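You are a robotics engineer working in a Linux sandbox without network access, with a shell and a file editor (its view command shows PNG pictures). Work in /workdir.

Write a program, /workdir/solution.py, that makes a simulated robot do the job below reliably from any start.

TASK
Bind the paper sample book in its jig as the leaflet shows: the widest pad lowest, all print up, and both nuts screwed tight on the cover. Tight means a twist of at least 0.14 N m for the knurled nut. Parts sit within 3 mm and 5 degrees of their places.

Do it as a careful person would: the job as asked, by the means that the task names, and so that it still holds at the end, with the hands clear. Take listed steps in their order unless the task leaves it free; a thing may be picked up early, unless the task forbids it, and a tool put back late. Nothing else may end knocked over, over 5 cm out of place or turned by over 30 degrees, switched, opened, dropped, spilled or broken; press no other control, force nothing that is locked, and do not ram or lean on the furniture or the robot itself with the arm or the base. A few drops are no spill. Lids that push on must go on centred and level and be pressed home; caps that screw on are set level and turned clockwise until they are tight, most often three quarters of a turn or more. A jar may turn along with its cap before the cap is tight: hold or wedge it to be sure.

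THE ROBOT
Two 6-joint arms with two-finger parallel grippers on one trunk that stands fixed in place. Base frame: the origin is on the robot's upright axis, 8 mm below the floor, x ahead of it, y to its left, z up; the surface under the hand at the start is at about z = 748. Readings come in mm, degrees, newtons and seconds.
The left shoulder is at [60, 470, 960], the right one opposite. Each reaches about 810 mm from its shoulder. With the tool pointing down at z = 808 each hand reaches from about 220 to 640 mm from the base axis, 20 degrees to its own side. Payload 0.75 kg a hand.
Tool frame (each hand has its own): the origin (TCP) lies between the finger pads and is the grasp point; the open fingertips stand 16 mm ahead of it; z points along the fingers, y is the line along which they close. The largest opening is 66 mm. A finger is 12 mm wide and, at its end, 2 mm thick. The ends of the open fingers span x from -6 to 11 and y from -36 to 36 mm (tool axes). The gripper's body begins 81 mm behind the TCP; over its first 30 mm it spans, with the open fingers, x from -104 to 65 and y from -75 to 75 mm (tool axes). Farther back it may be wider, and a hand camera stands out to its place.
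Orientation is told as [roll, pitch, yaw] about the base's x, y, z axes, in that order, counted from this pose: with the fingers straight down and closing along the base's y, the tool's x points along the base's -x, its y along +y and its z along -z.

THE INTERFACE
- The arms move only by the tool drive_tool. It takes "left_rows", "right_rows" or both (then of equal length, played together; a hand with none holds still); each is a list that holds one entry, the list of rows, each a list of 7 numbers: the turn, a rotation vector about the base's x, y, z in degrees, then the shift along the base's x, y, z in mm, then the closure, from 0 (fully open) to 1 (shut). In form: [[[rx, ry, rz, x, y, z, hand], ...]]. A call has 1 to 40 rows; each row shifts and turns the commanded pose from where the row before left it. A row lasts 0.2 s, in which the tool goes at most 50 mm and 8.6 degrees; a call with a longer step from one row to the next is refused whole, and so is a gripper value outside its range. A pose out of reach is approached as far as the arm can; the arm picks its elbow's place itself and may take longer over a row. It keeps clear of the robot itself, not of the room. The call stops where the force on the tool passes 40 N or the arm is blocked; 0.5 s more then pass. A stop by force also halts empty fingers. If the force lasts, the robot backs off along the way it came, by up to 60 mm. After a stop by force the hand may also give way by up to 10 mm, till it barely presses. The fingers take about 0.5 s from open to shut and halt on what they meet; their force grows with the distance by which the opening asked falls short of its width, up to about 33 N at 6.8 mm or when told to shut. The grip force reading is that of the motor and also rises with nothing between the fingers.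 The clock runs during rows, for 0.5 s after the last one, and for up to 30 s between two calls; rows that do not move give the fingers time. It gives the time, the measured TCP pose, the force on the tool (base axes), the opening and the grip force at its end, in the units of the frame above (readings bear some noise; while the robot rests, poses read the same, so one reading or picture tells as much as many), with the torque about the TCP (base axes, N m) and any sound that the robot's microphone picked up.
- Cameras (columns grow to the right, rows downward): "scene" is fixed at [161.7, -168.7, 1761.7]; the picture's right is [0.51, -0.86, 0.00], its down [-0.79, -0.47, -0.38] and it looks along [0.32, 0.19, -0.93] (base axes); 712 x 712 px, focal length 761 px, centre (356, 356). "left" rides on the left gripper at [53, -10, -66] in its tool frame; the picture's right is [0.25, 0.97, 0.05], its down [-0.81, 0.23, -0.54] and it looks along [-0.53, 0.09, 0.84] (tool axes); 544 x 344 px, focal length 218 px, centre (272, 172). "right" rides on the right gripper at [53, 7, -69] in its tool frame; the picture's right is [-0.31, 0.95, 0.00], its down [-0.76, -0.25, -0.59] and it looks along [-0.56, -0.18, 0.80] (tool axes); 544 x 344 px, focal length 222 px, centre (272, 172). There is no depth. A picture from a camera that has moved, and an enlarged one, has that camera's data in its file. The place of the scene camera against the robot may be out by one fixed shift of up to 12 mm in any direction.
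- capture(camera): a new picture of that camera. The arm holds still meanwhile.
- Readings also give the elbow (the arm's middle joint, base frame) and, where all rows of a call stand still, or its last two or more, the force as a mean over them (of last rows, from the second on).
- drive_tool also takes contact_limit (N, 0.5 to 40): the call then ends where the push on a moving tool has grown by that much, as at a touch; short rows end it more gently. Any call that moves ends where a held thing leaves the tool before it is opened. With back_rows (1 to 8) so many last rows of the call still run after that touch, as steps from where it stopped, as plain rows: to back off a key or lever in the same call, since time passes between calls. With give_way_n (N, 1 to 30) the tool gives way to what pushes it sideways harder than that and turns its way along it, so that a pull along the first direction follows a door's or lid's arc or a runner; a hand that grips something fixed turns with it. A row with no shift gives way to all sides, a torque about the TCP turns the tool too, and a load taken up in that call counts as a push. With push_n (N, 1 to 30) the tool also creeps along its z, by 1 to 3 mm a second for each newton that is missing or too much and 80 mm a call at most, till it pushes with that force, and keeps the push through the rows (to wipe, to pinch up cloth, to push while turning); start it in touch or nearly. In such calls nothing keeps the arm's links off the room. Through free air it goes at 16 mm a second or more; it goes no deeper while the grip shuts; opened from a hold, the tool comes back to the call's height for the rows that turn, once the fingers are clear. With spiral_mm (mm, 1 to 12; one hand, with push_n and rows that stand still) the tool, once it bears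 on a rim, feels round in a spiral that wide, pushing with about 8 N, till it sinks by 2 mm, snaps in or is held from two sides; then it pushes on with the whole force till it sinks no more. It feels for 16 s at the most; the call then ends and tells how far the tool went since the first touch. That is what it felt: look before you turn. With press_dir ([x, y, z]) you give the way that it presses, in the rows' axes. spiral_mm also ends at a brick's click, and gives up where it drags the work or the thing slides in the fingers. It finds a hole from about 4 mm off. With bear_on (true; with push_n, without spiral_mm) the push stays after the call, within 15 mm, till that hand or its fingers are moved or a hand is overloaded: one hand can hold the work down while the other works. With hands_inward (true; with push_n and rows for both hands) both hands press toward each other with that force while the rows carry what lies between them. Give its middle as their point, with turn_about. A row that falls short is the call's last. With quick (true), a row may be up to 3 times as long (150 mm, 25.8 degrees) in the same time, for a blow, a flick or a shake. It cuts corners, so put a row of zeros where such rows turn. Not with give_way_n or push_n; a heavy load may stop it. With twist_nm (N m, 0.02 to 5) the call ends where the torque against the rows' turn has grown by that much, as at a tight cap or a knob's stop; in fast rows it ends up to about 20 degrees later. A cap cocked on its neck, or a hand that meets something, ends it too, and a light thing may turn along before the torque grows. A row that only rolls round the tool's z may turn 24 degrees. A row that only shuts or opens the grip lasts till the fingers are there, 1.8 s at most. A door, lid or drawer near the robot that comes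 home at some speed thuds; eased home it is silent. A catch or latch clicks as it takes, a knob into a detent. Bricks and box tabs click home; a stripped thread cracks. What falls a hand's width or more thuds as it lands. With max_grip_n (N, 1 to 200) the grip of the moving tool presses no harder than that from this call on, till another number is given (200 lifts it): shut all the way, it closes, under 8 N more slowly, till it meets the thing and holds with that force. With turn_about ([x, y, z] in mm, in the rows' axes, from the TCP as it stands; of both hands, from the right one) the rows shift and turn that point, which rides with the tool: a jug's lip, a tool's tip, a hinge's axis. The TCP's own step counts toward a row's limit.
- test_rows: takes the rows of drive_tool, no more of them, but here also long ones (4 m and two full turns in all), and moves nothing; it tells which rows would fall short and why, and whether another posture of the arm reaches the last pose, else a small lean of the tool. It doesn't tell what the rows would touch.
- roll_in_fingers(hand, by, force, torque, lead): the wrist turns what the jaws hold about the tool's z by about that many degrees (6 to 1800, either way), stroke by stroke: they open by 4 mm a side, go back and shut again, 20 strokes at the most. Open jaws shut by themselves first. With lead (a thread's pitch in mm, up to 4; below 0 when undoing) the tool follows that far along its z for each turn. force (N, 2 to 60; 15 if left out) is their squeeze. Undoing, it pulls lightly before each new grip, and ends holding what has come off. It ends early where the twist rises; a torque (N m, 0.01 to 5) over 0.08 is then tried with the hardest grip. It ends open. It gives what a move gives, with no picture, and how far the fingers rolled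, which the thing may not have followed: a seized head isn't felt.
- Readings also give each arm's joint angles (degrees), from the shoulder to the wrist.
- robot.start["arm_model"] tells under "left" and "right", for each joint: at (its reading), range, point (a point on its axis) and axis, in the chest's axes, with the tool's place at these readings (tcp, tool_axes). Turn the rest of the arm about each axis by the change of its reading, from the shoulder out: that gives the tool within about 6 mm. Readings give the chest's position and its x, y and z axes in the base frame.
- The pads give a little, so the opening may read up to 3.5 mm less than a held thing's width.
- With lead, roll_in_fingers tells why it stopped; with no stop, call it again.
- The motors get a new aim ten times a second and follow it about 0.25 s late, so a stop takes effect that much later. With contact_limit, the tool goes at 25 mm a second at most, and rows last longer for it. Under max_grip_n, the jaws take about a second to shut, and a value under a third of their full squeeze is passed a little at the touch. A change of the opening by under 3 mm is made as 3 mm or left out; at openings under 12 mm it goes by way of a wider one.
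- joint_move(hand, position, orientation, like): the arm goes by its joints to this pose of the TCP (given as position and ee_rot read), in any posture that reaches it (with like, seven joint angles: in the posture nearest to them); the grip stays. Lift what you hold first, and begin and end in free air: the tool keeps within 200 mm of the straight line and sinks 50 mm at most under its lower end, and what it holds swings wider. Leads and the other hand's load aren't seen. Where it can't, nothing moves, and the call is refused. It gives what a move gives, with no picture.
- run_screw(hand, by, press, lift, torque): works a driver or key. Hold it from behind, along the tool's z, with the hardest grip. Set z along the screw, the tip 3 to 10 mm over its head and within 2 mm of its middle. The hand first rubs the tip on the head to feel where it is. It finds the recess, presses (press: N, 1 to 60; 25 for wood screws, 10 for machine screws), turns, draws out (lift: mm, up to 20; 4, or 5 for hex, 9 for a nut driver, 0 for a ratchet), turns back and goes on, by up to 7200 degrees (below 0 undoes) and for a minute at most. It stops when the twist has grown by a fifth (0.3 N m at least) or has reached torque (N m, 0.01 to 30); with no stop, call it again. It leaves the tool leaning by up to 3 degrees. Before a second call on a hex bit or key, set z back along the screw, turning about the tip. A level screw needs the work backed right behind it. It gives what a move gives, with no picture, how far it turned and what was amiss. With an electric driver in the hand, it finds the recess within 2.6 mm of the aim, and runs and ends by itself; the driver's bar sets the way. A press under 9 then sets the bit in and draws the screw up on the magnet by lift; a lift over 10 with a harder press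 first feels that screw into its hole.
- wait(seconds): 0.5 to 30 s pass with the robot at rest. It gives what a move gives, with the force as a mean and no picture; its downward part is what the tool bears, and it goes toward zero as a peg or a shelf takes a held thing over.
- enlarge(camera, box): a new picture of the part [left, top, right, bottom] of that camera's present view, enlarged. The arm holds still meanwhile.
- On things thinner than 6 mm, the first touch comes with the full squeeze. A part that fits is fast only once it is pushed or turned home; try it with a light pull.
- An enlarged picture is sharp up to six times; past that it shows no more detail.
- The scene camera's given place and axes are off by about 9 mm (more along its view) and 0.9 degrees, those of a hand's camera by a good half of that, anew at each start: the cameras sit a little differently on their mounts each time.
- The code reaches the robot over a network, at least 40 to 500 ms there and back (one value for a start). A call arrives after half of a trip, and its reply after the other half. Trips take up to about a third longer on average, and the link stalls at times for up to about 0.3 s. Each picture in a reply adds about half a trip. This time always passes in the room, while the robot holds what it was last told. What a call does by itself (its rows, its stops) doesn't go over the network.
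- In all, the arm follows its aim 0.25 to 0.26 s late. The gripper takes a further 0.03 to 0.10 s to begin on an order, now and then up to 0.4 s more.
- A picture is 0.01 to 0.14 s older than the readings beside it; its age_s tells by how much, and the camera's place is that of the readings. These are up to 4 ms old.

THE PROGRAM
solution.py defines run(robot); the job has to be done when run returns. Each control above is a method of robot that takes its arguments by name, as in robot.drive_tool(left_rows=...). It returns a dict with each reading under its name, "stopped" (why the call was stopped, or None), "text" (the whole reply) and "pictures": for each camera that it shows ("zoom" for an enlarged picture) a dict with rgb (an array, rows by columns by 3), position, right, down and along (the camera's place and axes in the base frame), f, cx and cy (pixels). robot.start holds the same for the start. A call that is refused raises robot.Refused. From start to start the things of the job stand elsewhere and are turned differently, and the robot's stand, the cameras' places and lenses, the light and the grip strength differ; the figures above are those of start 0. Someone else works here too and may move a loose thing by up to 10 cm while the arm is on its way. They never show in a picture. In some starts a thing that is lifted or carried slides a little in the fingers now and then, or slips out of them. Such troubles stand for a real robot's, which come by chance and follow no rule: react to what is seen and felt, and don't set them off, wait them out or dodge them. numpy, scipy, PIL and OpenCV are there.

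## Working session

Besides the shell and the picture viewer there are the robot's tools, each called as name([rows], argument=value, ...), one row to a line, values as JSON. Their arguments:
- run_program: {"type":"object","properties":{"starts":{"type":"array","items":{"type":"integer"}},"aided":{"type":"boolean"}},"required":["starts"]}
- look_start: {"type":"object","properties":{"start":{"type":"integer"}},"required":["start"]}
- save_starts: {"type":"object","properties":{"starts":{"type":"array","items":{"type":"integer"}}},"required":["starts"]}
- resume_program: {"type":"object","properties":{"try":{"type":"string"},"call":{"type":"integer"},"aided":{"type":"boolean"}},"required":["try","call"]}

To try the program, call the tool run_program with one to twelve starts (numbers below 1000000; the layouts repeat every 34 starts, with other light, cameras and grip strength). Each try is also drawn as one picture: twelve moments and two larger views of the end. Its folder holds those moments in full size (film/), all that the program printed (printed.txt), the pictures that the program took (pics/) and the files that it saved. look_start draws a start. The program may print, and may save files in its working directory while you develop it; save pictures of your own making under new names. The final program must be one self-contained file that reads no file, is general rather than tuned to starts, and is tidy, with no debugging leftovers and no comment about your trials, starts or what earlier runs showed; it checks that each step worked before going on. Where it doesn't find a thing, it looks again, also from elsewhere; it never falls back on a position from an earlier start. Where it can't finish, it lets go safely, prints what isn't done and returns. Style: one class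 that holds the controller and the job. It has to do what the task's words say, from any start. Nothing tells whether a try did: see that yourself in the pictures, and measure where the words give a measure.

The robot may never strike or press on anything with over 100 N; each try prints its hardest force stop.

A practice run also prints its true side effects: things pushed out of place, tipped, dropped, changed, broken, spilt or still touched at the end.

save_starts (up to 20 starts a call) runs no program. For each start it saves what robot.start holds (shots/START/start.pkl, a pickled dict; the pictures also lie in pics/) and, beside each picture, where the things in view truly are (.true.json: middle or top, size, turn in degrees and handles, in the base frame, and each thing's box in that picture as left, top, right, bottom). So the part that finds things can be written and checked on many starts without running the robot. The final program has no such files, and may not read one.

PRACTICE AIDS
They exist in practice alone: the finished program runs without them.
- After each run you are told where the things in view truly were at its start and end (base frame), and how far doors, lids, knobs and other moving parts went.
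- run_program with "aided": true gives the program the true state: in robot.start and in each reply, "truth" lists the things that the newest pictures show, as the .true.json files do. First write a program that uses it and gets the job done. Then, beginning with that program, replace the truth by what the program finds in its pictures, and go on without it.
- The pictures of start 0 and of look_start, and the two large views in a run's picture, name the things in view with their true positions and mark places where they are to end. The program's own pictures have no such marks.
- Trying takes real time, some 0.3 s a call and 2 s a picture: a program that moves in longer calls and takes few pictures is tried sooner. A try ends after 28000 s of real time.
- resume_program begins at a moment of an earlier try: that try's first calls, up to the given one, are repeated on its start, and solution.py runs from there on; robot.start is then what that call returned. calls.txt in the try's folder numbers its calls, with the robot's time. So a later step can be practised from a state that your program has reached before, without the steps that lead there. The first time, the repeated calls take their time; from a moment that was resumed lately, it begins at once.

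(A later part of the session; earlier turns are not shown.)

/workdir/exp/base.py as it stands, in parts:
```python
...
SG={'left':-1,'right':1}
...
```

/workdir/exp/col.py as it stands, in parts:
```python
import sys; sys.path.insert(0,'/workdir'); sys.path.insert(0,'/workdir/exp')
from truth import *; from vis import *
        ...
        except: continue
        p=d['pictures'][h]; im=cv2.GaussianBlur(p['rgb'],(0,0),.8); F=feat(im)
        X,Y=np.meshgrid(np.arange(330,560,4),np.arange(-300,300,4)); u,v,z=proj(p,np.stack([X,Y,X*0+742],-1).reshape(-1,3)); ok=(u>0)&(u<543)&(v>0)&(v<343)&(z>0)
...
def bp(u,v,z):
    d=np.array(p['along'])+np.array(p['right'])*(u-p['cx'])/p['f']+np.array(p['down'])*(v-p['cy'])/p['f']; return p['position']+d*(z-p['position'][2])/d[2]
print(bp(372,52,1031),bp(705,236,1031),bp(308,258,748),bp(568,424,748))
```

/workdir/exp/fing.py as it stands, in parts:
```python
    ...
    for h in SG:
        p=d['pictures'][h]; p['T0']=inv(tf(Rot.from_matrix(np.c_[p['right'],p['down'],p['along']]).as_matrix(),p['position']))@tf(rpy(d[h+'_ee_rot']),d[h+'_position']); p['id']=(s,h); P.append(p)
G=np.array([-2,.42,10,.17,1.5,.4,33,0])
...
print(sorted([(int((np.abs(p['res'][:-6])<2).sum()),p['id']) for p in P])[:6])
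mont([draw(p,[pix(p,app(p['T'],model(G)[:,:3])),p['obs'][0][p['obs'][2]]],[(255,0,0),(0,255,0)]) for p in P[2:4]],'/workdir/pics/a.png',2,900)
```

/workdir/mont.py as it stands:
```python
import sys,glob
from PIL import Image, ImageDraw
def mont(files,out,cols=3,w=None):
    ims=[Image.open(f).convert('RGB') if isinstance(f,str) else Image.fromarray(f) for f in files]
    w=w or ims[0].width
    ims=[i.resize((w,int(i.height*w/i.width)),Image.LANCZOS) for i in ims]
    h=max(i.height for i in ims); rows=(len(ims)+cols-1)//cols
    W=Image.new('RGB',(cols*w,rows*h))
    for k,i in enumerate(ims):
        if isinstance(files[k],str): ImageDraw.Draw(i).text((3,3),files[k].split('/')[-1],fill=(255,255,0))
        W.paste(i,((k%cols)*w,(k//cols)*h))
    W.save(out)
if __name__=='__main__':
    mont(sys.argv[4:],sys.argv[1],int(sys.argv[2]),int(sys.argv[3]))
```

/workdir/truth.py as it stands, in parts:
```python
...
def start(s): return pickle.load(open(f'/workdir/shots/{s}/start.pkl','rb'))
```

```bash
mkdir -p /workdir/src; cd /workdir
cat > src/a_head.py <<'E'
"""Binds the paper sample book: four pads and the cover go over the posts, two nuts hold them.

The arms' readings are off by degrees, so each arm is first calibrated against the jig with its own
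camera. Things are found by colour and measured by fitting their edges. Poses are 4 x 4 matrices;
lengths are in mm and angles in degrees.
"""
from itertools import product
from types import SimpleNamespace as Record

import cv2
import numpy as np
from numpy.linalg import inv, norm
from scipy import ndimage
from scipy.spatial.transform import Rotation

X, Y, Z = np.eye(3)

# The arm.
UPPER_ARM, ELBOW_OFFSET, FOREARM, HAND = 300.0, 60.0, 300.0, 199.7
JOINT_LOW = np.array([-100, -80, 30, -150, 15, -171])
JOINT_HIGH = np.array([100, 66, 165, 150, 122, 171])
PARKED = np.array([-10.0, -25, 105, 0, 95, 0])
FULL_OPENING, FINGERTIP = 66.0, 16.0

# The things at full size; their common scale is measured. A thing's frame lies in the middle of its
# lower face, x along it and y toward the edge with the holes. The jig's lies in its upper face.
PLATE = (230.0, 100.0, 8.0)
BOARD = (160.0, 56.0, 4.0)
POST_X, POST_Y, POST_TOP, POST_RADIUS = 55.0, 17.0, 56.0, 2.25
HOLE_INSET, HOLE_RADIUS = 11.0, 3.2
SIZES = {"blue": (160.0, 56.0, 10.0), "green": (160.0, 50.0, 10.0), "yellow": (160.0, 44.0, 10.0),
         "pink": (160.0, 38.0, 10.0), "dark": (160.0, 32.0, 4.0), "brass": (22.0, 22.0, 14.0)}
LEAFLET_LEAN = 30.0


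def pose(shift=(0, 0, 0), turn=(0, 0, 0)):
    """The pose with this origin and this rotation vector."""
    matrix = np.eye(4)
    matrix[:3, :3] = cv2.Rodrigues(np.radians(np.asarray(turn, float)))[0]
    matrix[:3, 3] = shift
    return matrix


def turned(axis, angle):
    return pose(turn=axis * angle)


def from_vector(vector):
    return pose(vector[:3], vector[3:])


def to_vector(matrix):
    return np.r_[matrix[:3, 3], Rotation.from_matrix(matrix[:3, :3]).as_rotvec(degrees=True)]


def apply(matrix, points):
    return np.asarray(points) @ matrix[:3, :3].T + matrix[:3, 3]


def unit(vectors):
    return vectors / np.maximum(norm(vectors, axis=-1, keepdims=True), 1e-9)


def grid(*axes):
    return np.array(list(product(*axes)), float)


def edge(start, end, inward, count, side=(0, 0, 0)):
    """Samples of an edge, each four points: on it, along it, inside it, and at its side's foot."""
    points = np.linspace(start, end, count)
    along = 0.1 * unit(points[-1] - points[0])
    return np.stack([points, points + along, points + inward, points + side], 1)


class BookBinder:
    """Controls both arms and does the job."""

E
cat > src/d_fit.py <<'E'
    # ---- Fitting edges ----

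    @staticmethod
    def pixels(view, points):
        """Where points of the camera's frame lie in its picture."""
        return points[..., :2] / np.maximum(points[..., 2:], 1) * view.focal + view.centre

    @staticmethod
    def sample(image, pixels, method=cv2.INTER_LINEAR):
        pixels = np.clip(pixels, -9999, 9999).astype(np.float32)
        values = cv2.remap(image, pixels.reshape(len(pixels), -1, 2), None, method)
        return values.reshape(pixels.shape[:-1] + image.shape[2:])

    def match_edges(self, view, place, samples, reach):
        """Seeks each sample's edge within reach; gives its point, pixel, normal and success."""
        seen = apply(place, samples)
        spots = self.pixels(view, seen)
        free = self.sample(view.free, spots, cv2.INTER_NEAREST).all(1)
        if free.sum() < 4:
            return np.zeros((0, 8))
        on, ahead, inside, foot = spots[free].transpose(1, 0, 2)
        along = unit(ahead - on)
        normal = along[:, ::-1] * [1, -1]
        normal *= np.sign(((on - inside) * normal).sum(1))[:, None]
        side = np.maximum(((foot - on) * normal).sum(1), 0)[:, None]
        span = max(reach * view.focal / np.median(seen[free, 0, 2]), 2.0)
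        step = max(span / 24, 0.5)
        count = int(span / step)
        offsets = np.arange(-count - 4, count + 5) * step

        def profile(start):
            line = start[:, None] + normal[:, None] * offsets[:, None]
            return sum(self.sample(view.rgb, line + k * along[:, None], cv2.INTER_CUBIC)
                       for k in (-1, 0, 1)) / 3

        def rise(values):
            return (values[:, 5:-3] + values[:, 6:-2] - values[:, 2:-6] - values[:, 3:-5]) / 2

        colour = np.median(self.sample(view.rgb, inside), 0)
        unlike = norm(profile(on) - colour, axis=2)
        score = np.maximum(rise(unlike), 0) + (side > 0) * norm(rise(profile(on + side * normal)), axis=2)
        score /= 1 + (unlike[:, :-8] / (15 + 0.2 * norm(colour))) ** 4
        offsets = offsets[4:-4]
        best = 1 + np.argmax((score * np.exp(-0.35 * (offsets / span) ** 2))[:, 1:-1], 1)
        before, peak, after = (score[np.arange(len(on)), best + k] for k in (-1, 0, 1))
        between = np.clip((after - before) / np.maximum(4 * peak - 2 * before - 2 * after, 1e-6), -1, 1)
        found = on + normal * (offsets[best] + step * between)[:, None]
        good = (peak > 6) & (self.sample(view.free, found + 2 * normal, cv2.INTER_NEAREST) > 0)
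        return np.c_[samples[free, 0], found, normal, good]

    def fit(self, model, guess, doubt, views, reaches, start=None):
        """Fits a model's edges to (view, camera pose) pairs; doubt is the guess's uncertainty."""
        place = guess if start is None else start
        prior = np.diag(1 / np.square(doubt, dtype=float))
        for reach in reaches:
            matches = []
            for view, camera in views:
                local = inv(camera) @ place
                matches.append(np.vstack([self.match_edges(view, local, samples, reach)
                                          for samples in model(inv(local)[:3, 3])]))
            for _ in range(4):
                information, gradient, hits = np.zeros((6, 6)), np.zeros(6), []
                for (view, camera), match in zip(views, matches):
                    local = inv(camera) @ place
                    points, found, normal, good = np.split(match, [3, 5, 7], 1)
                    seen = apply(local, points)
                    density = view.focal / np.maximum(seen[:, 2], 1)
                    miss = ((found - self.pixels(view, seen)) * normal).sum(1)
                    slope = np.c_[normal, -(normal * seen[:, :2]).sum(1) / seen[:, 2]]
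                    slope = density[:, None] * slope @ local[:3, :3]
                    slope = np.c_[slope, np.radians(np.cross(points, slope))]
                    noise = np.maximum(0.4, 0.15 * reach * density)
                    weight = good[:, 0] / (noise ** 2 + miss ** 2)
                    information += slope.T @ (weight[:, None] * slope)
                    gradient += slope.T @ (weight * miss)
                    hits.append(good[:, 0] * (np.abs(miss) < 2.5 * noise))
                gradient -= prior @ to_vector(inv(guess) @ place)
                place = place @ from_vector(np.linalg.solve(information + prior, gradient))
        hits = np.concatenate(hits)
        return Record(pose=place, information=information, hits=hits.sum(),
                      share=hits.sum() / max(len(hits), 1))

E
cat > exp/fing2.py <<'E'
import sys; sys.path.insert(0,'/workdir')
exec(open('/workdir/src/a_head.py').read()+open('/workdir/src/d_fit.py').read())
from mont import mont; from truth import start
np.set_printoptions(precision=2,suppress=True,linewidth=200)
b=BookBinder()
def model(G):
    a,ka,bb,kb,t,ky,zt,ki,t2=G; E=[]
    for sg in(-1,1):
        y=33
        E+=[edge([a-ka*2,sg*(y+ki*2),14],[a-ka*45,sg*(y+ki*45),-29],[4,0,0],20),edge([a+1.5,sg*y,zt],[bb-1.5,sg*y,zt],[0,0,-6],10),edge([bb+kb*2,sg*(y+t+ky*2),14],[bb+kb*24,sg*(y+t+ky*24),-8],[-3,0,0],12)]
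    return [np.vstack(E)]
P=[]
for s in list(range(34))+[34,35,40,41,42,56,64,65,68,76]:
    d=start(s)
    for h in('left','right'):
        p=d['pictures'][h]; C=np.eye(4); C[:3,:3]=Rotation.from_matrix(np.c_[p['right'],p['down'],p['along']]).as_matrix(); C[:3,3]=p['position']
        T=np.eye(4); T[:3,:3]=Rotation.from_euler('xyz',d[h+'_ee_rot'],degrees=True).as_matrix()@np.diag([-1,1,-1]); T[:3,3]=d[h+'_position']
        free=np.zeros((344,544),np.uint8); free[3:-3,3:-3]=1
        P.append(Record(rgb=p['rgb'].astype(np.float32),focal=p['f'],centre=np.array([p['cx'],p['cy']])-.5,free=free,M=inv(inv(T)@C),id=(s,h)))
G0=np.array([-2,.42,10,.17,1.5,.4,16,0,0]); G=G0.copy(); SG=np.array([5,.2,5,.2,1,.2,.5,.03,1]); SD=np.array([3,3,3,.35,.35,.35])
for it in range(8):
    H=np.diag(1/SG**2); g=-(G-G0)/SG**2
    for v in P:
        m=lambda eye:[apply(v.M,model(G)[0])]
        v.fit=b.fit(m,np.eye(4),SD,[(v,np.eye(4))],(10,7,4,2,1,.6))
        T=v.fit.pose; S=m(0)[0]; fr=b.sample(v.free,b.pixels(v,apply(T,S)),cv2.INTER_NEAREST).all(1); mt=b.match_edges(v,T,S,.6); v.mt=mt
        def f(x): return ((b.pixels(v,apply(T@from_vector(x[9:])@v.M,model(G+x[:9])[0][fr,0]))-mt[:,3:5])*mt[:,5:7]).sum(1)
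        r=f(np.zeros(15)); J=np.array([(f(e*1e-4)-r)/1e-4 for e in np.eye(15)]).T; w=mt[:,7]/(.16+r*r); v.r=np.full(len(S),np.nan); v.r[fr]=r
        A=J.T@(w[:,None]*J); c=-J.T@(w*r); A[9:,9:]+=np.diag(1/SD**2); c[9:]-=to_vector(T)/SD**2
        K=A[:9,9:]@inv(A[9:,9:]); H+=A[:9,:9]-K@A[9:,:9]; g+=c[:9]-K@c[9:]
    D=np.array([to_vector(inv(v.fit.pose)) for v in P]); print(G.round(3).tolist(),D.mean(0),D.std(0),np.mean([v.fit.share for v in P]))
    G=G+np.linalg.solve(H,g)
print(np.nanmedian([v.r for v in P[::2]],0)); print(np.nanmedian([v.r for v in P[1::2]],0))
print([(v.id,to_vector(inv(v.fit.pose))) for v in P if v.id[0] in(26,30)])
W=sorted(P,key=lambda v:v.fit.share); print([(v.id,round(v.fit.share,2)) for v in W[:8]])
def draw(v,k=2):
    im=cv2.resize(v.rgb.astype(np.uint8),None,fx=k,fy=k,interpolation=cv2.INTER_CUBIC)
    for Q,c in((b.pixels(v,apply(v.fit.pose,v.mt[:,:3])),(255,0,0)),(v.mt[v.mt[:,7]>0,3:5],(0,255,0))):
        for p in Q: cv2.circle(im,(int(((p[0]+.5)*k-.5)*16),int(((p[1]+.5)*k-.5)*16)),24,c,-1,cv2.LINE_AA,4)
    return im
mont([draw(v) for v in W[:2]+P[2:4]],'/workdir/pics/a.png',2,800)
E
time python3 exp/fing2.py 2>&1 | grep -v -i warn
```

```text
[-2.0, 0.42, 10.0, 0.17, 1.5, 0.4, 16.0, 0.0, 0.0] [ 0.03  0.54 -0.54  0.48  0.01  0.03] [2.83 3.07 3.81 0.36 0.14 0.31] 0.346925037813592
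[-2.261, 0.43, 8.673, 0.217, 2.995, 0.372, 16.297, 0.005, 0.0] [ 0.09  0.47 -0.25  0.16  0.    0.04] [2.89 3.44 4.2  0.21 0.11 0.31] 0.3685765790434465
[-1.675, 0.436, 8.639, 0.215, 3.448, 0.394, 16.535, 0.006, 0.0] [ 0.18 -0.01 -0.46  0.03 -0.01  0.03] [2.86 2.83 4.02 0.19 0.13 0.32] 0.37114529546758457
[-1.229, 0.423, 8.306, 0.213, 3.657, 0.405, 16.709, 0.0, 0.0] [ 0.12  0.03  0.4  -0.01 -0.02  0.06] [2.93 3.24 4.67 0.22 0.13 0.37] 0.4448182339748605
[-0.197, 0.398, 8.897, 0.213, 2.612, 0.405, 16.38, -0.007, 0.0] [ 0.23 -0.04  0.18 -0.01  0.   -0.  ] [2.82 2.97 5.17 0.21 0.11 0.33] 0.47742919730871536
[0.062, 0.333, 9.193, 0.213, 2.042, 0.402, 16.246, -0.02, 0.0] [ 0.27 -0.33  0.34  0.03 -0.02  0.02] [2.87 2.83 5.46 0.22 0.12 0.35] 0.5219155844155844
[-0.029, 0.296, 9.138, 0.214, 1.821, 0.4, 16.071, -0.017, 0.0] [ 0.29 -0.27  0.49  0.03 -0.02 -0.  ] [2.83 2.85 5.56 0.22 0.16 0.33] 0.550595238095238
[-0.199, 0.237, 9.267, 0.216, 1.451, 0.396, 15.954, -0.017, 0.0] [-0.05 -0.08  0.59  0.17  0.03  0.05] [3.18 2.98 5.9  0.24 0.76 0.32] 0.6534090909090909
[-0.31  0.2   0.59  1.15  1.62  2.    2.    0.48 -0.16  0.02  0.09 -0.27  0.32  0.06  0.16 -0.34 -0.05 -0.01 -0.17 -0.46 -0.15 -0.16 -0.16 -0.18 -0.11 -0.    0.02  0.05  0.06  0.1  -0.06 -0.09 -0.11
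 -0.03 -0.08 -0.03 -0.06 -0.    0.02  0.06  0.07  0.06 -0.38 -0.26 -0.19 -0.05 -0.02  0.04  0.07  0.12  0.25  0.17  0.24  0.51  0.51  0.61  0.46  0.78  0.47  0.53  0.6   0.9  -0.07 -0.05 -0.05 -0.05
 -0.05 -0.08 -0.09 -0.1  -0.11 -0.15 -0.06 -0.05 -0.04  0.03  0.06  0.11  0.12  0.14  0.22  0.31  0.31  0.38]
[-0.35 -0.31 -0.16 -0.1  -0.01  0.06  0.11  0.17  0.23  0.43  0.55  0.47  0.61  0.75  0.66  0.59  0.87  0.77  0.85  0.65 -0.05 -0.07 -0.07 -0.05 -0.04 -0.06 -0.08 -0.07 -0.1  -0.12 -0.08 -0.02 -0.
  0.01  0.06  0.08  0.09  0.13  0.21  0.19  0.16  0.3  -0.24  0.2   0.62  1.2   1.57  1.85  2.    1.35  0.65  0.06  0.18  1.46  0.49  0.52  0.94  0.5   0.72  0.42  0.22  0.17 -0.17 -0.19 -0.17 -0.11
 -0.07 -0.   -0.02  0.01  0.02  0.1  -0.03 -0.06 -0.04 -0.02 -0.03 -0.01  0.   -0.06 -0.   -0.02  0.05  0.04]
[((26, 'left'), array([-2.83,  2.82, -6.72, -0.02,  0.77,  0.36])), ((26, 'right'), array([ 4.64,  1.62, -4.83,  0.12, -0.3 , -0.26])), ((30, 'left'), array([-4.58,  1.89,  0.34,  0.06,  0.21, -0.23])), ((30, 'right'), array([ 1.47, -0.69,  0.27,  0.41, -1.19, -0.56]))]
[((15, 'left'), np.float64(0.06)), ((21, 'left'), np.float64(0.08)), ((22, 'right'), np.float64(0.11)), ((41, 'right'), np.float64(0.11)), ((23, 'left'), np.float64(0.13)), ((25, 'left'), np.float64(0.13)), ((31, 'left'), np.float64(0.15)), ((24, 'right'), np.float64(0.17))]
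real	0m11.130s
user	0m10.942s
sys	0m0.300s
```

View /workdir/pics/a.png

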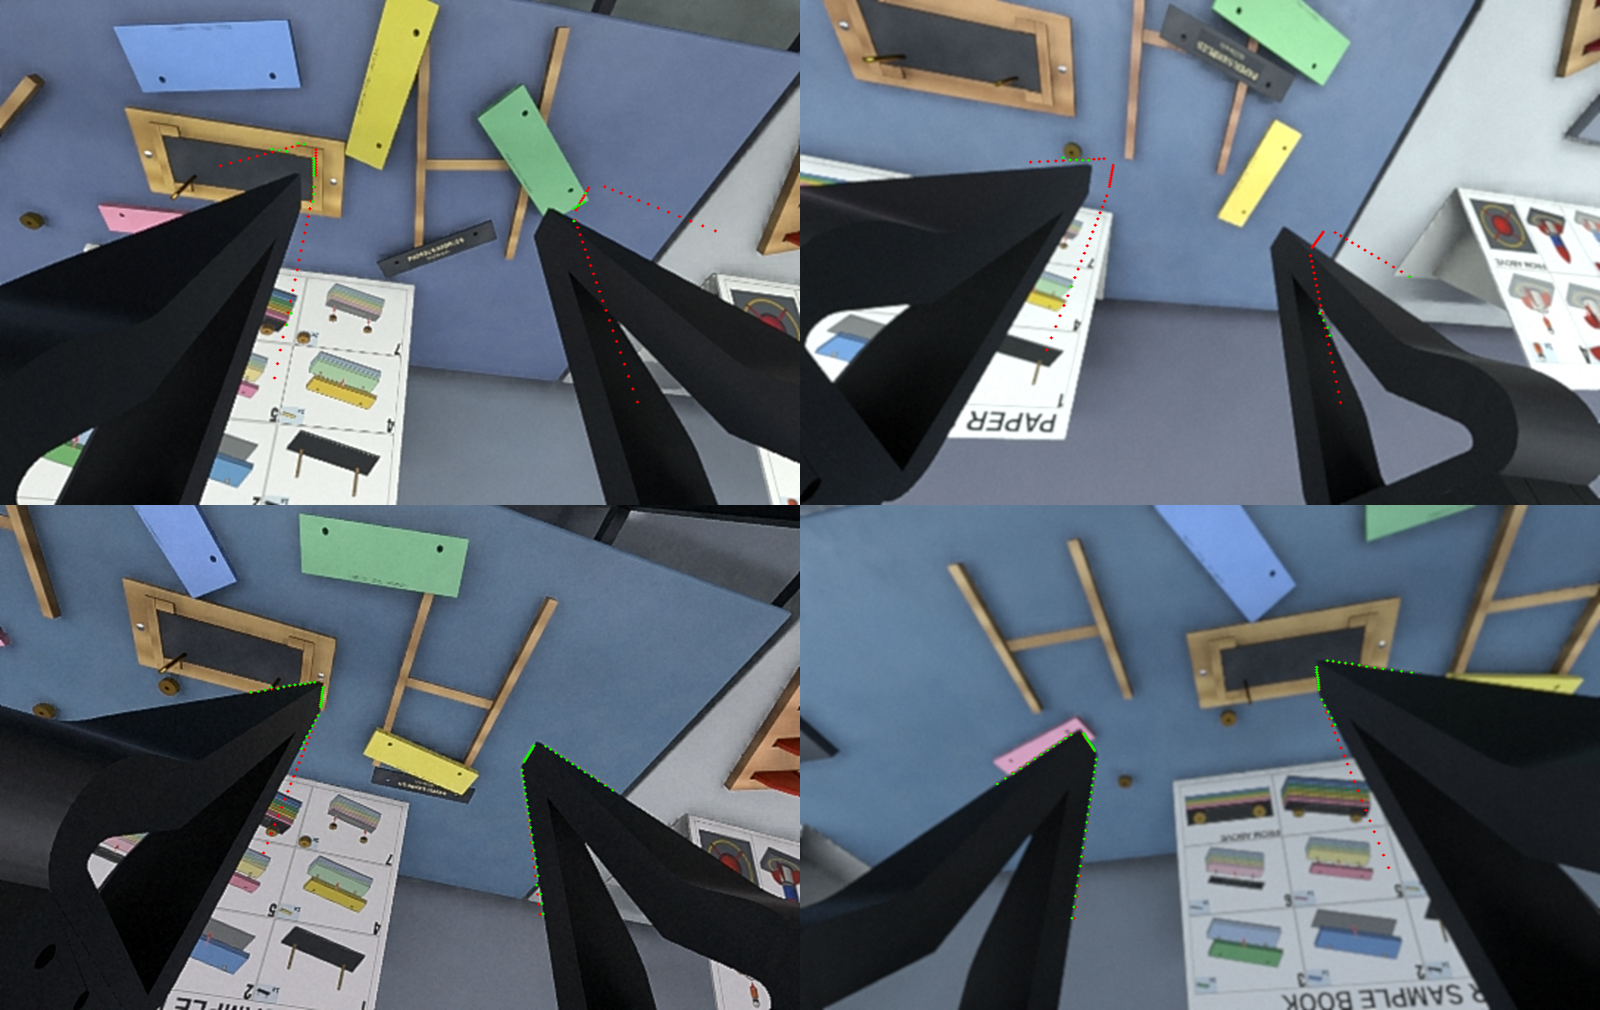

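```bash
cd /workdir; python3 - <<'E'
s=open('src/d_fit.py').read()
s=s.replace("def match_edges(self, view, place, samples, reach):","def match_edges(self, view, place, samples, reach, colour=None):")
s=s.replace("        colour = np.median(self.sample(view.rgb, inside), 0)\n","        if colour is None:\n            colour = np.median(self.sample(view.rgb, inside), 0)\n")
s=s.replace("views, reaches, start=None):","views, reaches, start=None, colour=None):").replace("local, samples, reach)\n","local, samples, reach, colour)\n")
open('src/d_fit.py','w').write(s)
s=open('exp/fing2.py').read()
s=s.replace("(10,7,4,2,1,.6))","(12,8,4,2,1,.6),colour=np.percentile(v.rgb,12,(0,1)))").replace("G0=np.array([-2,.42,10,.17,1.5,.4,16,0,0])","G0=np.array([-.2,.21,9.3,.21,1.4,.4,16,0,0])").replace("range(8):","range(14):")
open('exp/fing2.py','w').write(s)
E
time python3 exp/fing2.py 2>&1 | grep -v -i warn
```

```text
[-0.2, 0.21, 9.3, 0.21, 1.4, 0.4, 16.0, 0.0, 0.0] [ 0.16  0.08  1.29  0.37 -0.07 -0.02] [2.88 3.22 5.85 0.3  0.78 0.4 ] 0.8278911098941218
[-0.031, 0.304, 9.171, 0.206, 1.712, 0.423, 15.001, 0.062, 0.0] [ 0.1   0.63  0.32  0.54 -0.03 -0.02] [2.91 3.1  5.93 0.24 0.59 0.34] 0.9579143705006914
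[-0.328, 0.348, 9.221, 0.208, 2.384, 0.421, 15.85, 0.092, 0.0] [ 0.12 -0.56  0.95  0.11 -0.04 -0.02] [2.85 3.06 5.99 0.27 0.32 0.34] 0.9772628286347799
[-0.328, 0.352, 9.28, 0.209, 2.306, 0.416, 15.903, 0.096, 0.0] [ 0.12 -0.7   0.97  0.02 -0.04 -0.02] [2.84 3.06 6.   0.27 0.3  0.33] 0.9787608225108225
[-0.328, 0.352, 9.285, 0.21, 2.321, 0.412, 15.92, 0.096, 0.0] [ 0.12 -0.71  0.97  0.02 -0.04 -0.02] [2.84 3.05 6.   0.27 0.3  0.33] 0.9782180670734888
[-0.328, 0.352, 9.28, 0.211, 2.337, 0.41, 15.921, 0.096, 0.0] [ 0.12 -0.71  0.97  0.03 -0.04 -0.02] [2.84 3.05 6.   0.27 0.3  0.33] 0.9780827856882074
[-0.327, 0.352, 9.277, 0.211, 2.346, 0.409, 15.92, 0.096, 0.0] [ 0.12 -0.7   0.97  0.03 -0.04 -0.02] [2.84 3.05 6.   0.27 0.3  0.33] 0.9782180670734888
[-0.327, 0.352, 9.277, 0.211, 2.346, 0.409, 15.92, 0.096, 0.0] [ 0.12 -0.7   0.97  0.03 -0.04 -0.02] [2.84 3.05 6.   0.27 0.3  0.33] 0.9782180670734888
[-0.327, 0.352, 9.274, 0.211, 2.355, 0.409, 15.919, 0.095, 0.0] [ 0.12 -0.7   0.97  0.03 -0.04 -0.02] [2.84 3.05 6.   0.27 0.3  0.33] 0.9779475043029261
[-0.327, 0.352, 9.277, 0.211, 2.349, 0.409, 15.92, 0.096, 0.0] [ 0.12 -0.7   0.97  0.03 -0.04 -0.02] [2.84 3.05 6.   0.27 0.3  0.33] 0.9779475043029259
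[-0.327, 0.352, 9.278, 0.211, 2.347, 0.409, 15.92, 0.095, 0.0] [ 0.12 -0.7   0.97  0.03 -0.04 -0.02] [2.84 3.05 6.   0.27 0.3  0.33] 0.9782180670734888
[-0.327, 0.352, 9.275, 0.211, 2.354, 0.409, 15.92, 0.096, 0.0] [ 0.12 -0.7   0.97  0.03 -0.04 -0.02] [2.84 3.05 6.   0.27 0.3  0.33] 0.9780827856882074
[-0.327, 0.352, 9.277, 0.211, 2.348, 0.409, 15.92, 0.095, 0.0] [ 0.12 -0.7   0.97  0.03 -0.04 -0.02] [2.84 3.05 6.   0.27 0.3  0.33] 0.9779475043029259
[-0.327, 0.352, 9.277, 0.211, 2.347, 0.409, 15.921, 0.095, 0.0] [ 0.12 -0.7   0.97  0.03 -0.04 -0.02] [2.84 3.05 6.   0.27 0.3  0.33] 0.9780827856882074
[-0.02  0.01  0.07  0.06  0.05  0.07  0.08  0.1   0.1   0.09  0.12  0.11  0.09  0.1   0.13  0.13  0.09  0.08  0.08  0.08  0.08  0.11  0.11  0.08  0.03  0.09  0.13  0.14  0.17  0.26 -0.09 -0.08 -0.08
 -0.05 -0.09 -0.05 -0.05 -0.01 -0.01 -0.   -0.    0.02  0.02  0.03  0.02  0.01  0.01 -0.03  0.01  0.02  0.02  0.03  0.02 -0.    0.01  0.02 -0.   -0.    0.01 -0.02 -0.04 -0.02  0.07  0.06  0.07  0.04
  0.04  0.04  0.04  0.04  0.01 -0.    0.06  0.04  0.01  0.03  0.01  0.05  0.07  0.03  0.04  0.05  0.07  0.08]
[ 0.01  0.    0.01  0.03 -0.    0.01  0.    0.01  0.04  0.01 -0.01  0.01 -0.01 -0.01 -0.01 -0.02 -0.03 -0.06 -0.05 -0.04  0.02  0.   -0.   -0.01  0.01  0.01 -0.01 -0.04 -0.02 -0.01  0.05  0.01  0.05
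  0.03  0.02  0.01  0.04  0.04  0.03 -0.01 -0.   -0.03  0.05  0.02  0.02  0.06  0.04  0.04  0.04  0.04  0.09  0.07  0.06  0.07  0.05  0.06  0.1   0.1   0.11  0.11  0.08  0.1   0.03  0.05  0.04  0.04
  0.09  0.1   0.15  0.16  0.19  0.14 -0.02 -0.05 -0.09 -0.04 -0.06 -0.02 -0.06 -0.05 -0.03 -0.02 -0.06 -0.05]
[((26, 'left'), array([-0.45,  2.47, -7.75, -0.22, -0.43,  0.28])), ((26, 'right'), array([ 3.33,  1.43, -5.52,  0.01,  0.41, -0.21])), ((30, 'left'), array([-3.24,  1.73, -0.45, -0.08, -0.58, -0.32])), ((30, 'right'), array([-0.37, -1.63, -0.57, -0.18, -0.17, -0.38]))]
[((6, 'right'), np.float64(0.86)), ((20, 'right'), np.float64(0.86)), ((5, 'left'), np.float64(0.88)), ((34, 'right'), np.float64(0.88)), ((64, 'right'), np.float64(0.89)), ((76, 'left'), np.float64(0.89)), ((24, 'right'), np.float64(0.9)), ((41, 'left'), np.float64(0.9))]
real	0m21.999s
user	0m21.132s
sys	0m1.064s
```

View /workdir/pics/a.png

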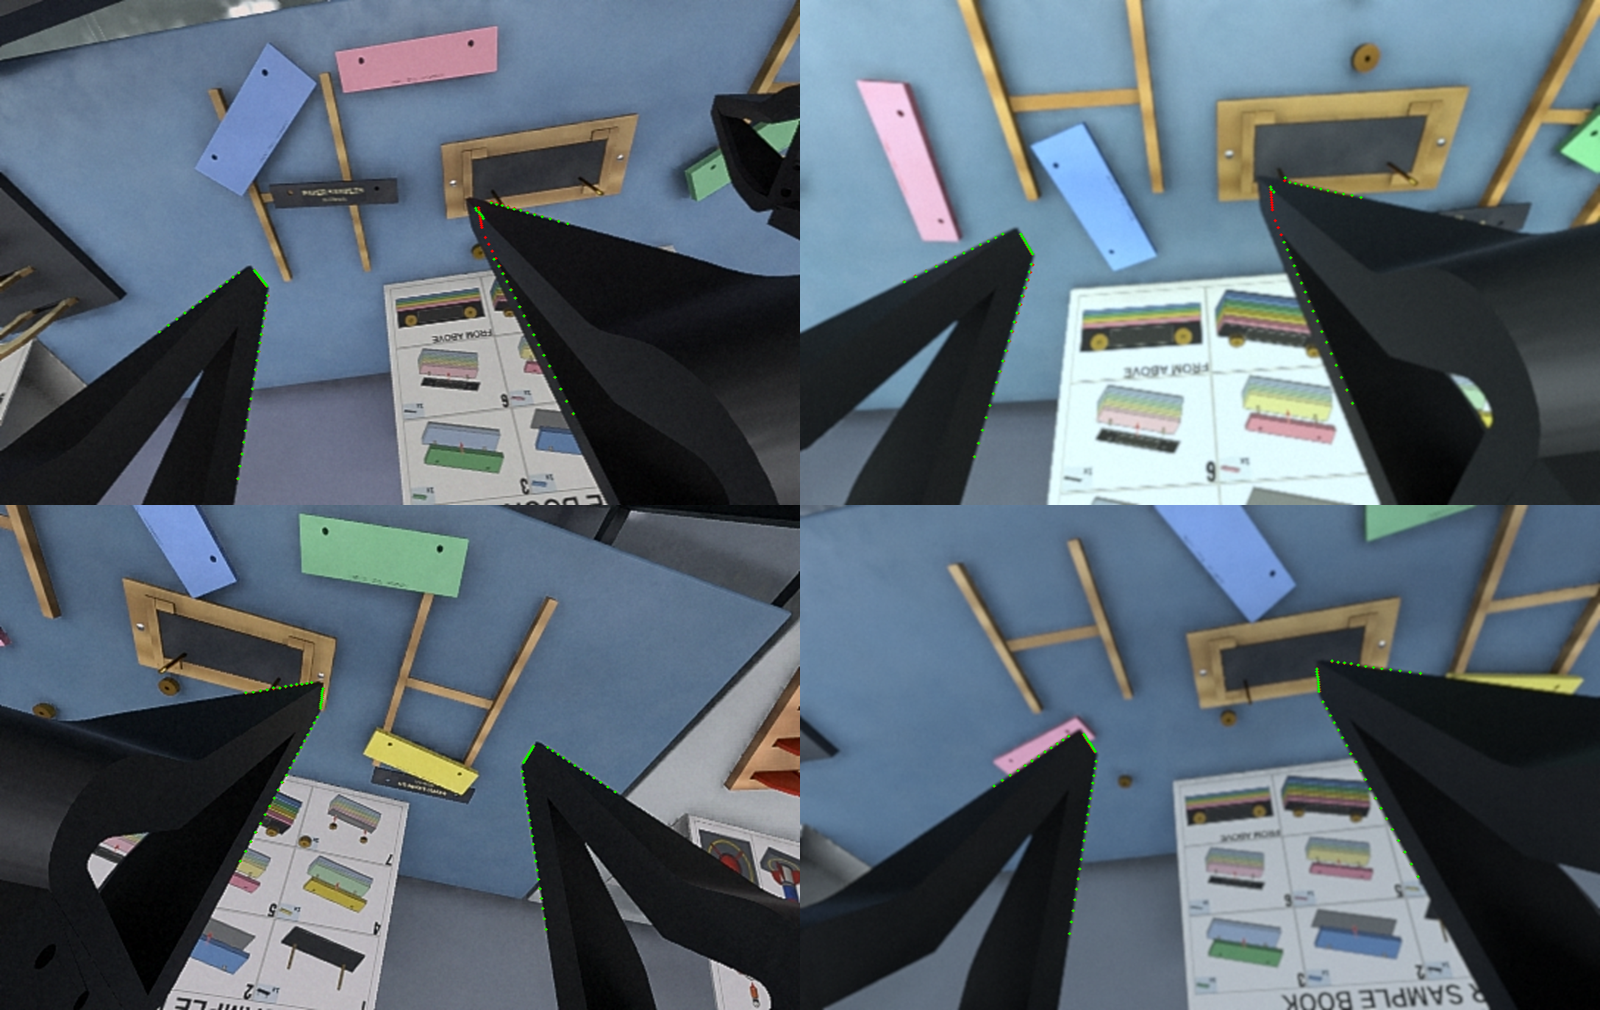

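```bash
cd /workdir; python3 exp/cal.py runs/010_start26 runs/010_start30 | grep -A1 q2; cat exp/fric.py; head -c 600 runs/010_start26/pics/004_zoom.json; ls pics
```

```text
left q2 off rms [0.25 0.14 0.17 0.14 0.05 0.05] cost 57
     off [ 0.46  0.13 -0.19 -0.82 -0.07  0.67] flex [ 0. -0.  0.  0. -0.  0.] X [-0.65  3.05 -7.1  -0.38 -0.29 -0.21] J [-0.15 -0.26 -0.18  0.02  0.01  0.29] 
left q2 flex rms [0.18 0.14 0.15 0.08 0.04 0.04] cost 43
     off [ 0.47  0.32 -0.65 -0.87 -0.16  0.67] flex [-0.   -0.02  0.15  0.53  0.44 -0.16] X [-1.16  2.66 -5.27 -0.29 -0.18 -0.13] J [-0.08 -0.17 -2.16  0.01  0.    0.22] 
left q2 base rms [0.1  0.13 0.19 0.04 0.03 0.03] cost 27
     off [ 0.53 -0.   -0.12 -1.04 -0.12  0.56] flex [-0.    0.   -0.05  0.21  0.32 -0.34] X [-1.24  2.57 -5.7  -0.35 -0.15 -0.11] J [ 1.18  1.15  0.37  0.38 -0.05  0.01] 
left q2 gain rms [0.18 0.16 0.16 0.07 0.04 0.02] cost 38
     off [ 0.68  0.18  0.16 -0.88 -0.26  0.72] flex [ 0.    0.02 -0.01  0.29  0.8   0.67] X [-1.19  3.07 -5.95 -0.27 -0.2  -0.15] J [-0.37 -0.44 -0.97  0.01  0.    0.28] [-0.38 -0.64 -0.32 -0.22  0.12  0.05 -0.43]
--
right q2 off rms [0.2  0.16 0.16 0.12 0.06 0.05] cost 41
     off [ 0.91  0.15  0.2  -1.54 -2.15  0.64] flex [ 0.  0. -0. -0. -0. -0.] X [ 4.41  1.85 -4.77 -0.11  0.1   0.08] J [-1.68  1.82 -1.24 -0.    0.    0.79] 
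right q2 flex rms [0.16 0.18 0.18 0.1  0.05 0.05] cost 37
     off [ 0.89  0.03  0.38 -1.52 -2.08  0.58] flex [-0.    0.01 -0.07 -0.31 -0.23 -0.62] X [ 4.28  2.12 -5.95 -0.2   0.09  0.06] J [-1.67  1.83  0.03 -0.    0.    0.84] 
right q2 base rms [0.17 0.2  0.15 0.08 0.06 0.04] cost 31
     off [ 0.71  0.31  0.18 -1.45 -2.1   0.7 ] flex [-0.    0.01 -0.05 -0.31 -0.25 -0.94] X [ 4.29  2.06 -5.76 -0.2   0.12  0.09] J [-0.77  3.17 -1.51 -0.15  0.02  0.52] 
right q2 gain rms [0.18 0.19 0.17 0.07 0.04 0.03] cost 34
     off [ 0.81  0.48  0.84 -1.53 -1.9   0.58] flex [-0.   -0.06 -0.07 -0.56 -0.46  0.59] X [ 4.34  2.05 -5.42 -0.19  0.09  0.06] J [-1.34  1.53  0.48 -0.    0.    0.84] [ 0.17  0.22 -0.4  -0.16 -0.3  -0.03  0.13]
--
left q2 off rms [0.14 0.26 1.   0.12 0.06 0.12] cost 156
     off [ 0.51  0.12 -0.4  -0.93 -0.64  2.34] flex [ 0.  0. -0.  0. -0. -0.] X [-3.19  1.56  1.21 -0.18 -0.66 -0.66] J [1.51 1.43 1.63 0.   0.01 0.73] 
left q2 flex rms [0.14 0.21 0.66 0.1  0.08 0.07] cost 126
     off [ 0.49 -0.76  3.11 -0.86 -0.72  2.24] flex [ 0.    0.08 -0.85  0.1   0.62 -4.49] X [-3.06  1.48  0.59 -0.19 -0.61 -0.62] J [1.45 1.42 1.39 0.   0.01 0.61] 
left q2 base rms [0.16 0.22 0.55 0.07 0.07 0.07] cost 111
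     off [ 0.55 -0.83  2.59 -1.04 -0.62  1.85] flex [-0.    0.08 -0.73 -0.05  0.41 -3.94] X [-3.06  1.85 -0.39 -0.25 -0.47 -0.47] J [1.33 1.27 2.99 0.24 0.29 0.1 ] 
left q2 gain rms [0.15 0.23 0.51 0.08 0.08 0.08] cost 115
     off [ 0.5   1.25  2.4  -0.85 -0.46  2.22] flex [ 0.   -0.22 -0.5  -0.04  0.16 -4.9 ] X [-3.01  1.52  0.67 -0.16 -0.61 -0.61] J [0.95 0.84 2.6  0.   0.01 0.61] [-0.04  1.21 -0.62 -0.17 -0.45  0.    0.01]
import sys; sys.path.insert(0,'/workdir/exp')
from base import *
import cv2
def load(run,h):
    L=pickle.load(open(run+'/log.pkl','rb'))
    p,R=np.array(L[0][2][h+'_position']),rpy(L[0][2][h+'_ee_rot'])
    D=[]
    for i,(n,k,r) in enumerate(L):
        if n=='joint_move' and k['hand']==h: p,R=np.array(k['position']),rpy(k['orientation'])
        elif n=='drive_tool' and h+'_rows' in k:
            for row in k[h+'_rows'][0]: R=rm(row[:3])@R; p=p+row[3:6]
        else: continue
        D.append(np.r_[i,ik(h,p,R),qread(r,h),r[h+'_force'],r[h+'_torque'],r['clock'],p,r[h+'_position']])
    return np.array(D)
def plot(series,out,w=1700,hh=170,grid=1):
    W=np.full((hh*len(series),w,3),255,np.uint8)
    for j,S in enumerate(series):
        lo=min(np.min(s) for s in S); hi=max(np.max(s) for s in S)+1e-9
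        Y=lambda v:(j*hh+hh-8-(v-lo)/(hi-lo)*(hh-16))
        if (hi-lo)/grid<30:
            for y in np.arange(np.ceil(lo/grid),hi/grid)*grid: cv2.line(W,(0,int(Y(y))),(w,int(Y(y))),(210,210,210))
        cv2.line(W,(0,j*hh),(w,j*hh),0); cv2.putText(W,'%.2f..%.2f'%(lo,hi),(5,j*hh+15),0,.45,0)
        for s,c in zip(S,((0,0,255),(255,0,0),(0,150,0),(0,0,0))):
            pts=np.c_[10+np.arange(len(s))*(w-20)/len(s),Y(np.array(s))].astype(np.int32)
            cv2.polylines(W,[pts],False,c,1,cv2.LINE_AA)
    cv2.imwrite(out,W)
if __name__=='__main__':
    D=load(sys.argv[1],'right')
    plot([(D[:,1+j],D[:,7+j]) for j in range(6)]+[D[:,13:16].T],'/workdir/pics/a.png')
{"position": [131.5, 6.5, 1710.7], "right": [-0.1245, -0.9922, 0.0], "down": [-0.9372, 0.1176, -0.3282], "along": [0.3257, -0.0409, -0.9446], "f": 2799.3, "cx": 422.9, "cy": 310.7, "age_s": 0.081}a.png
b.png
m0.png
m1.png
m2.png
```

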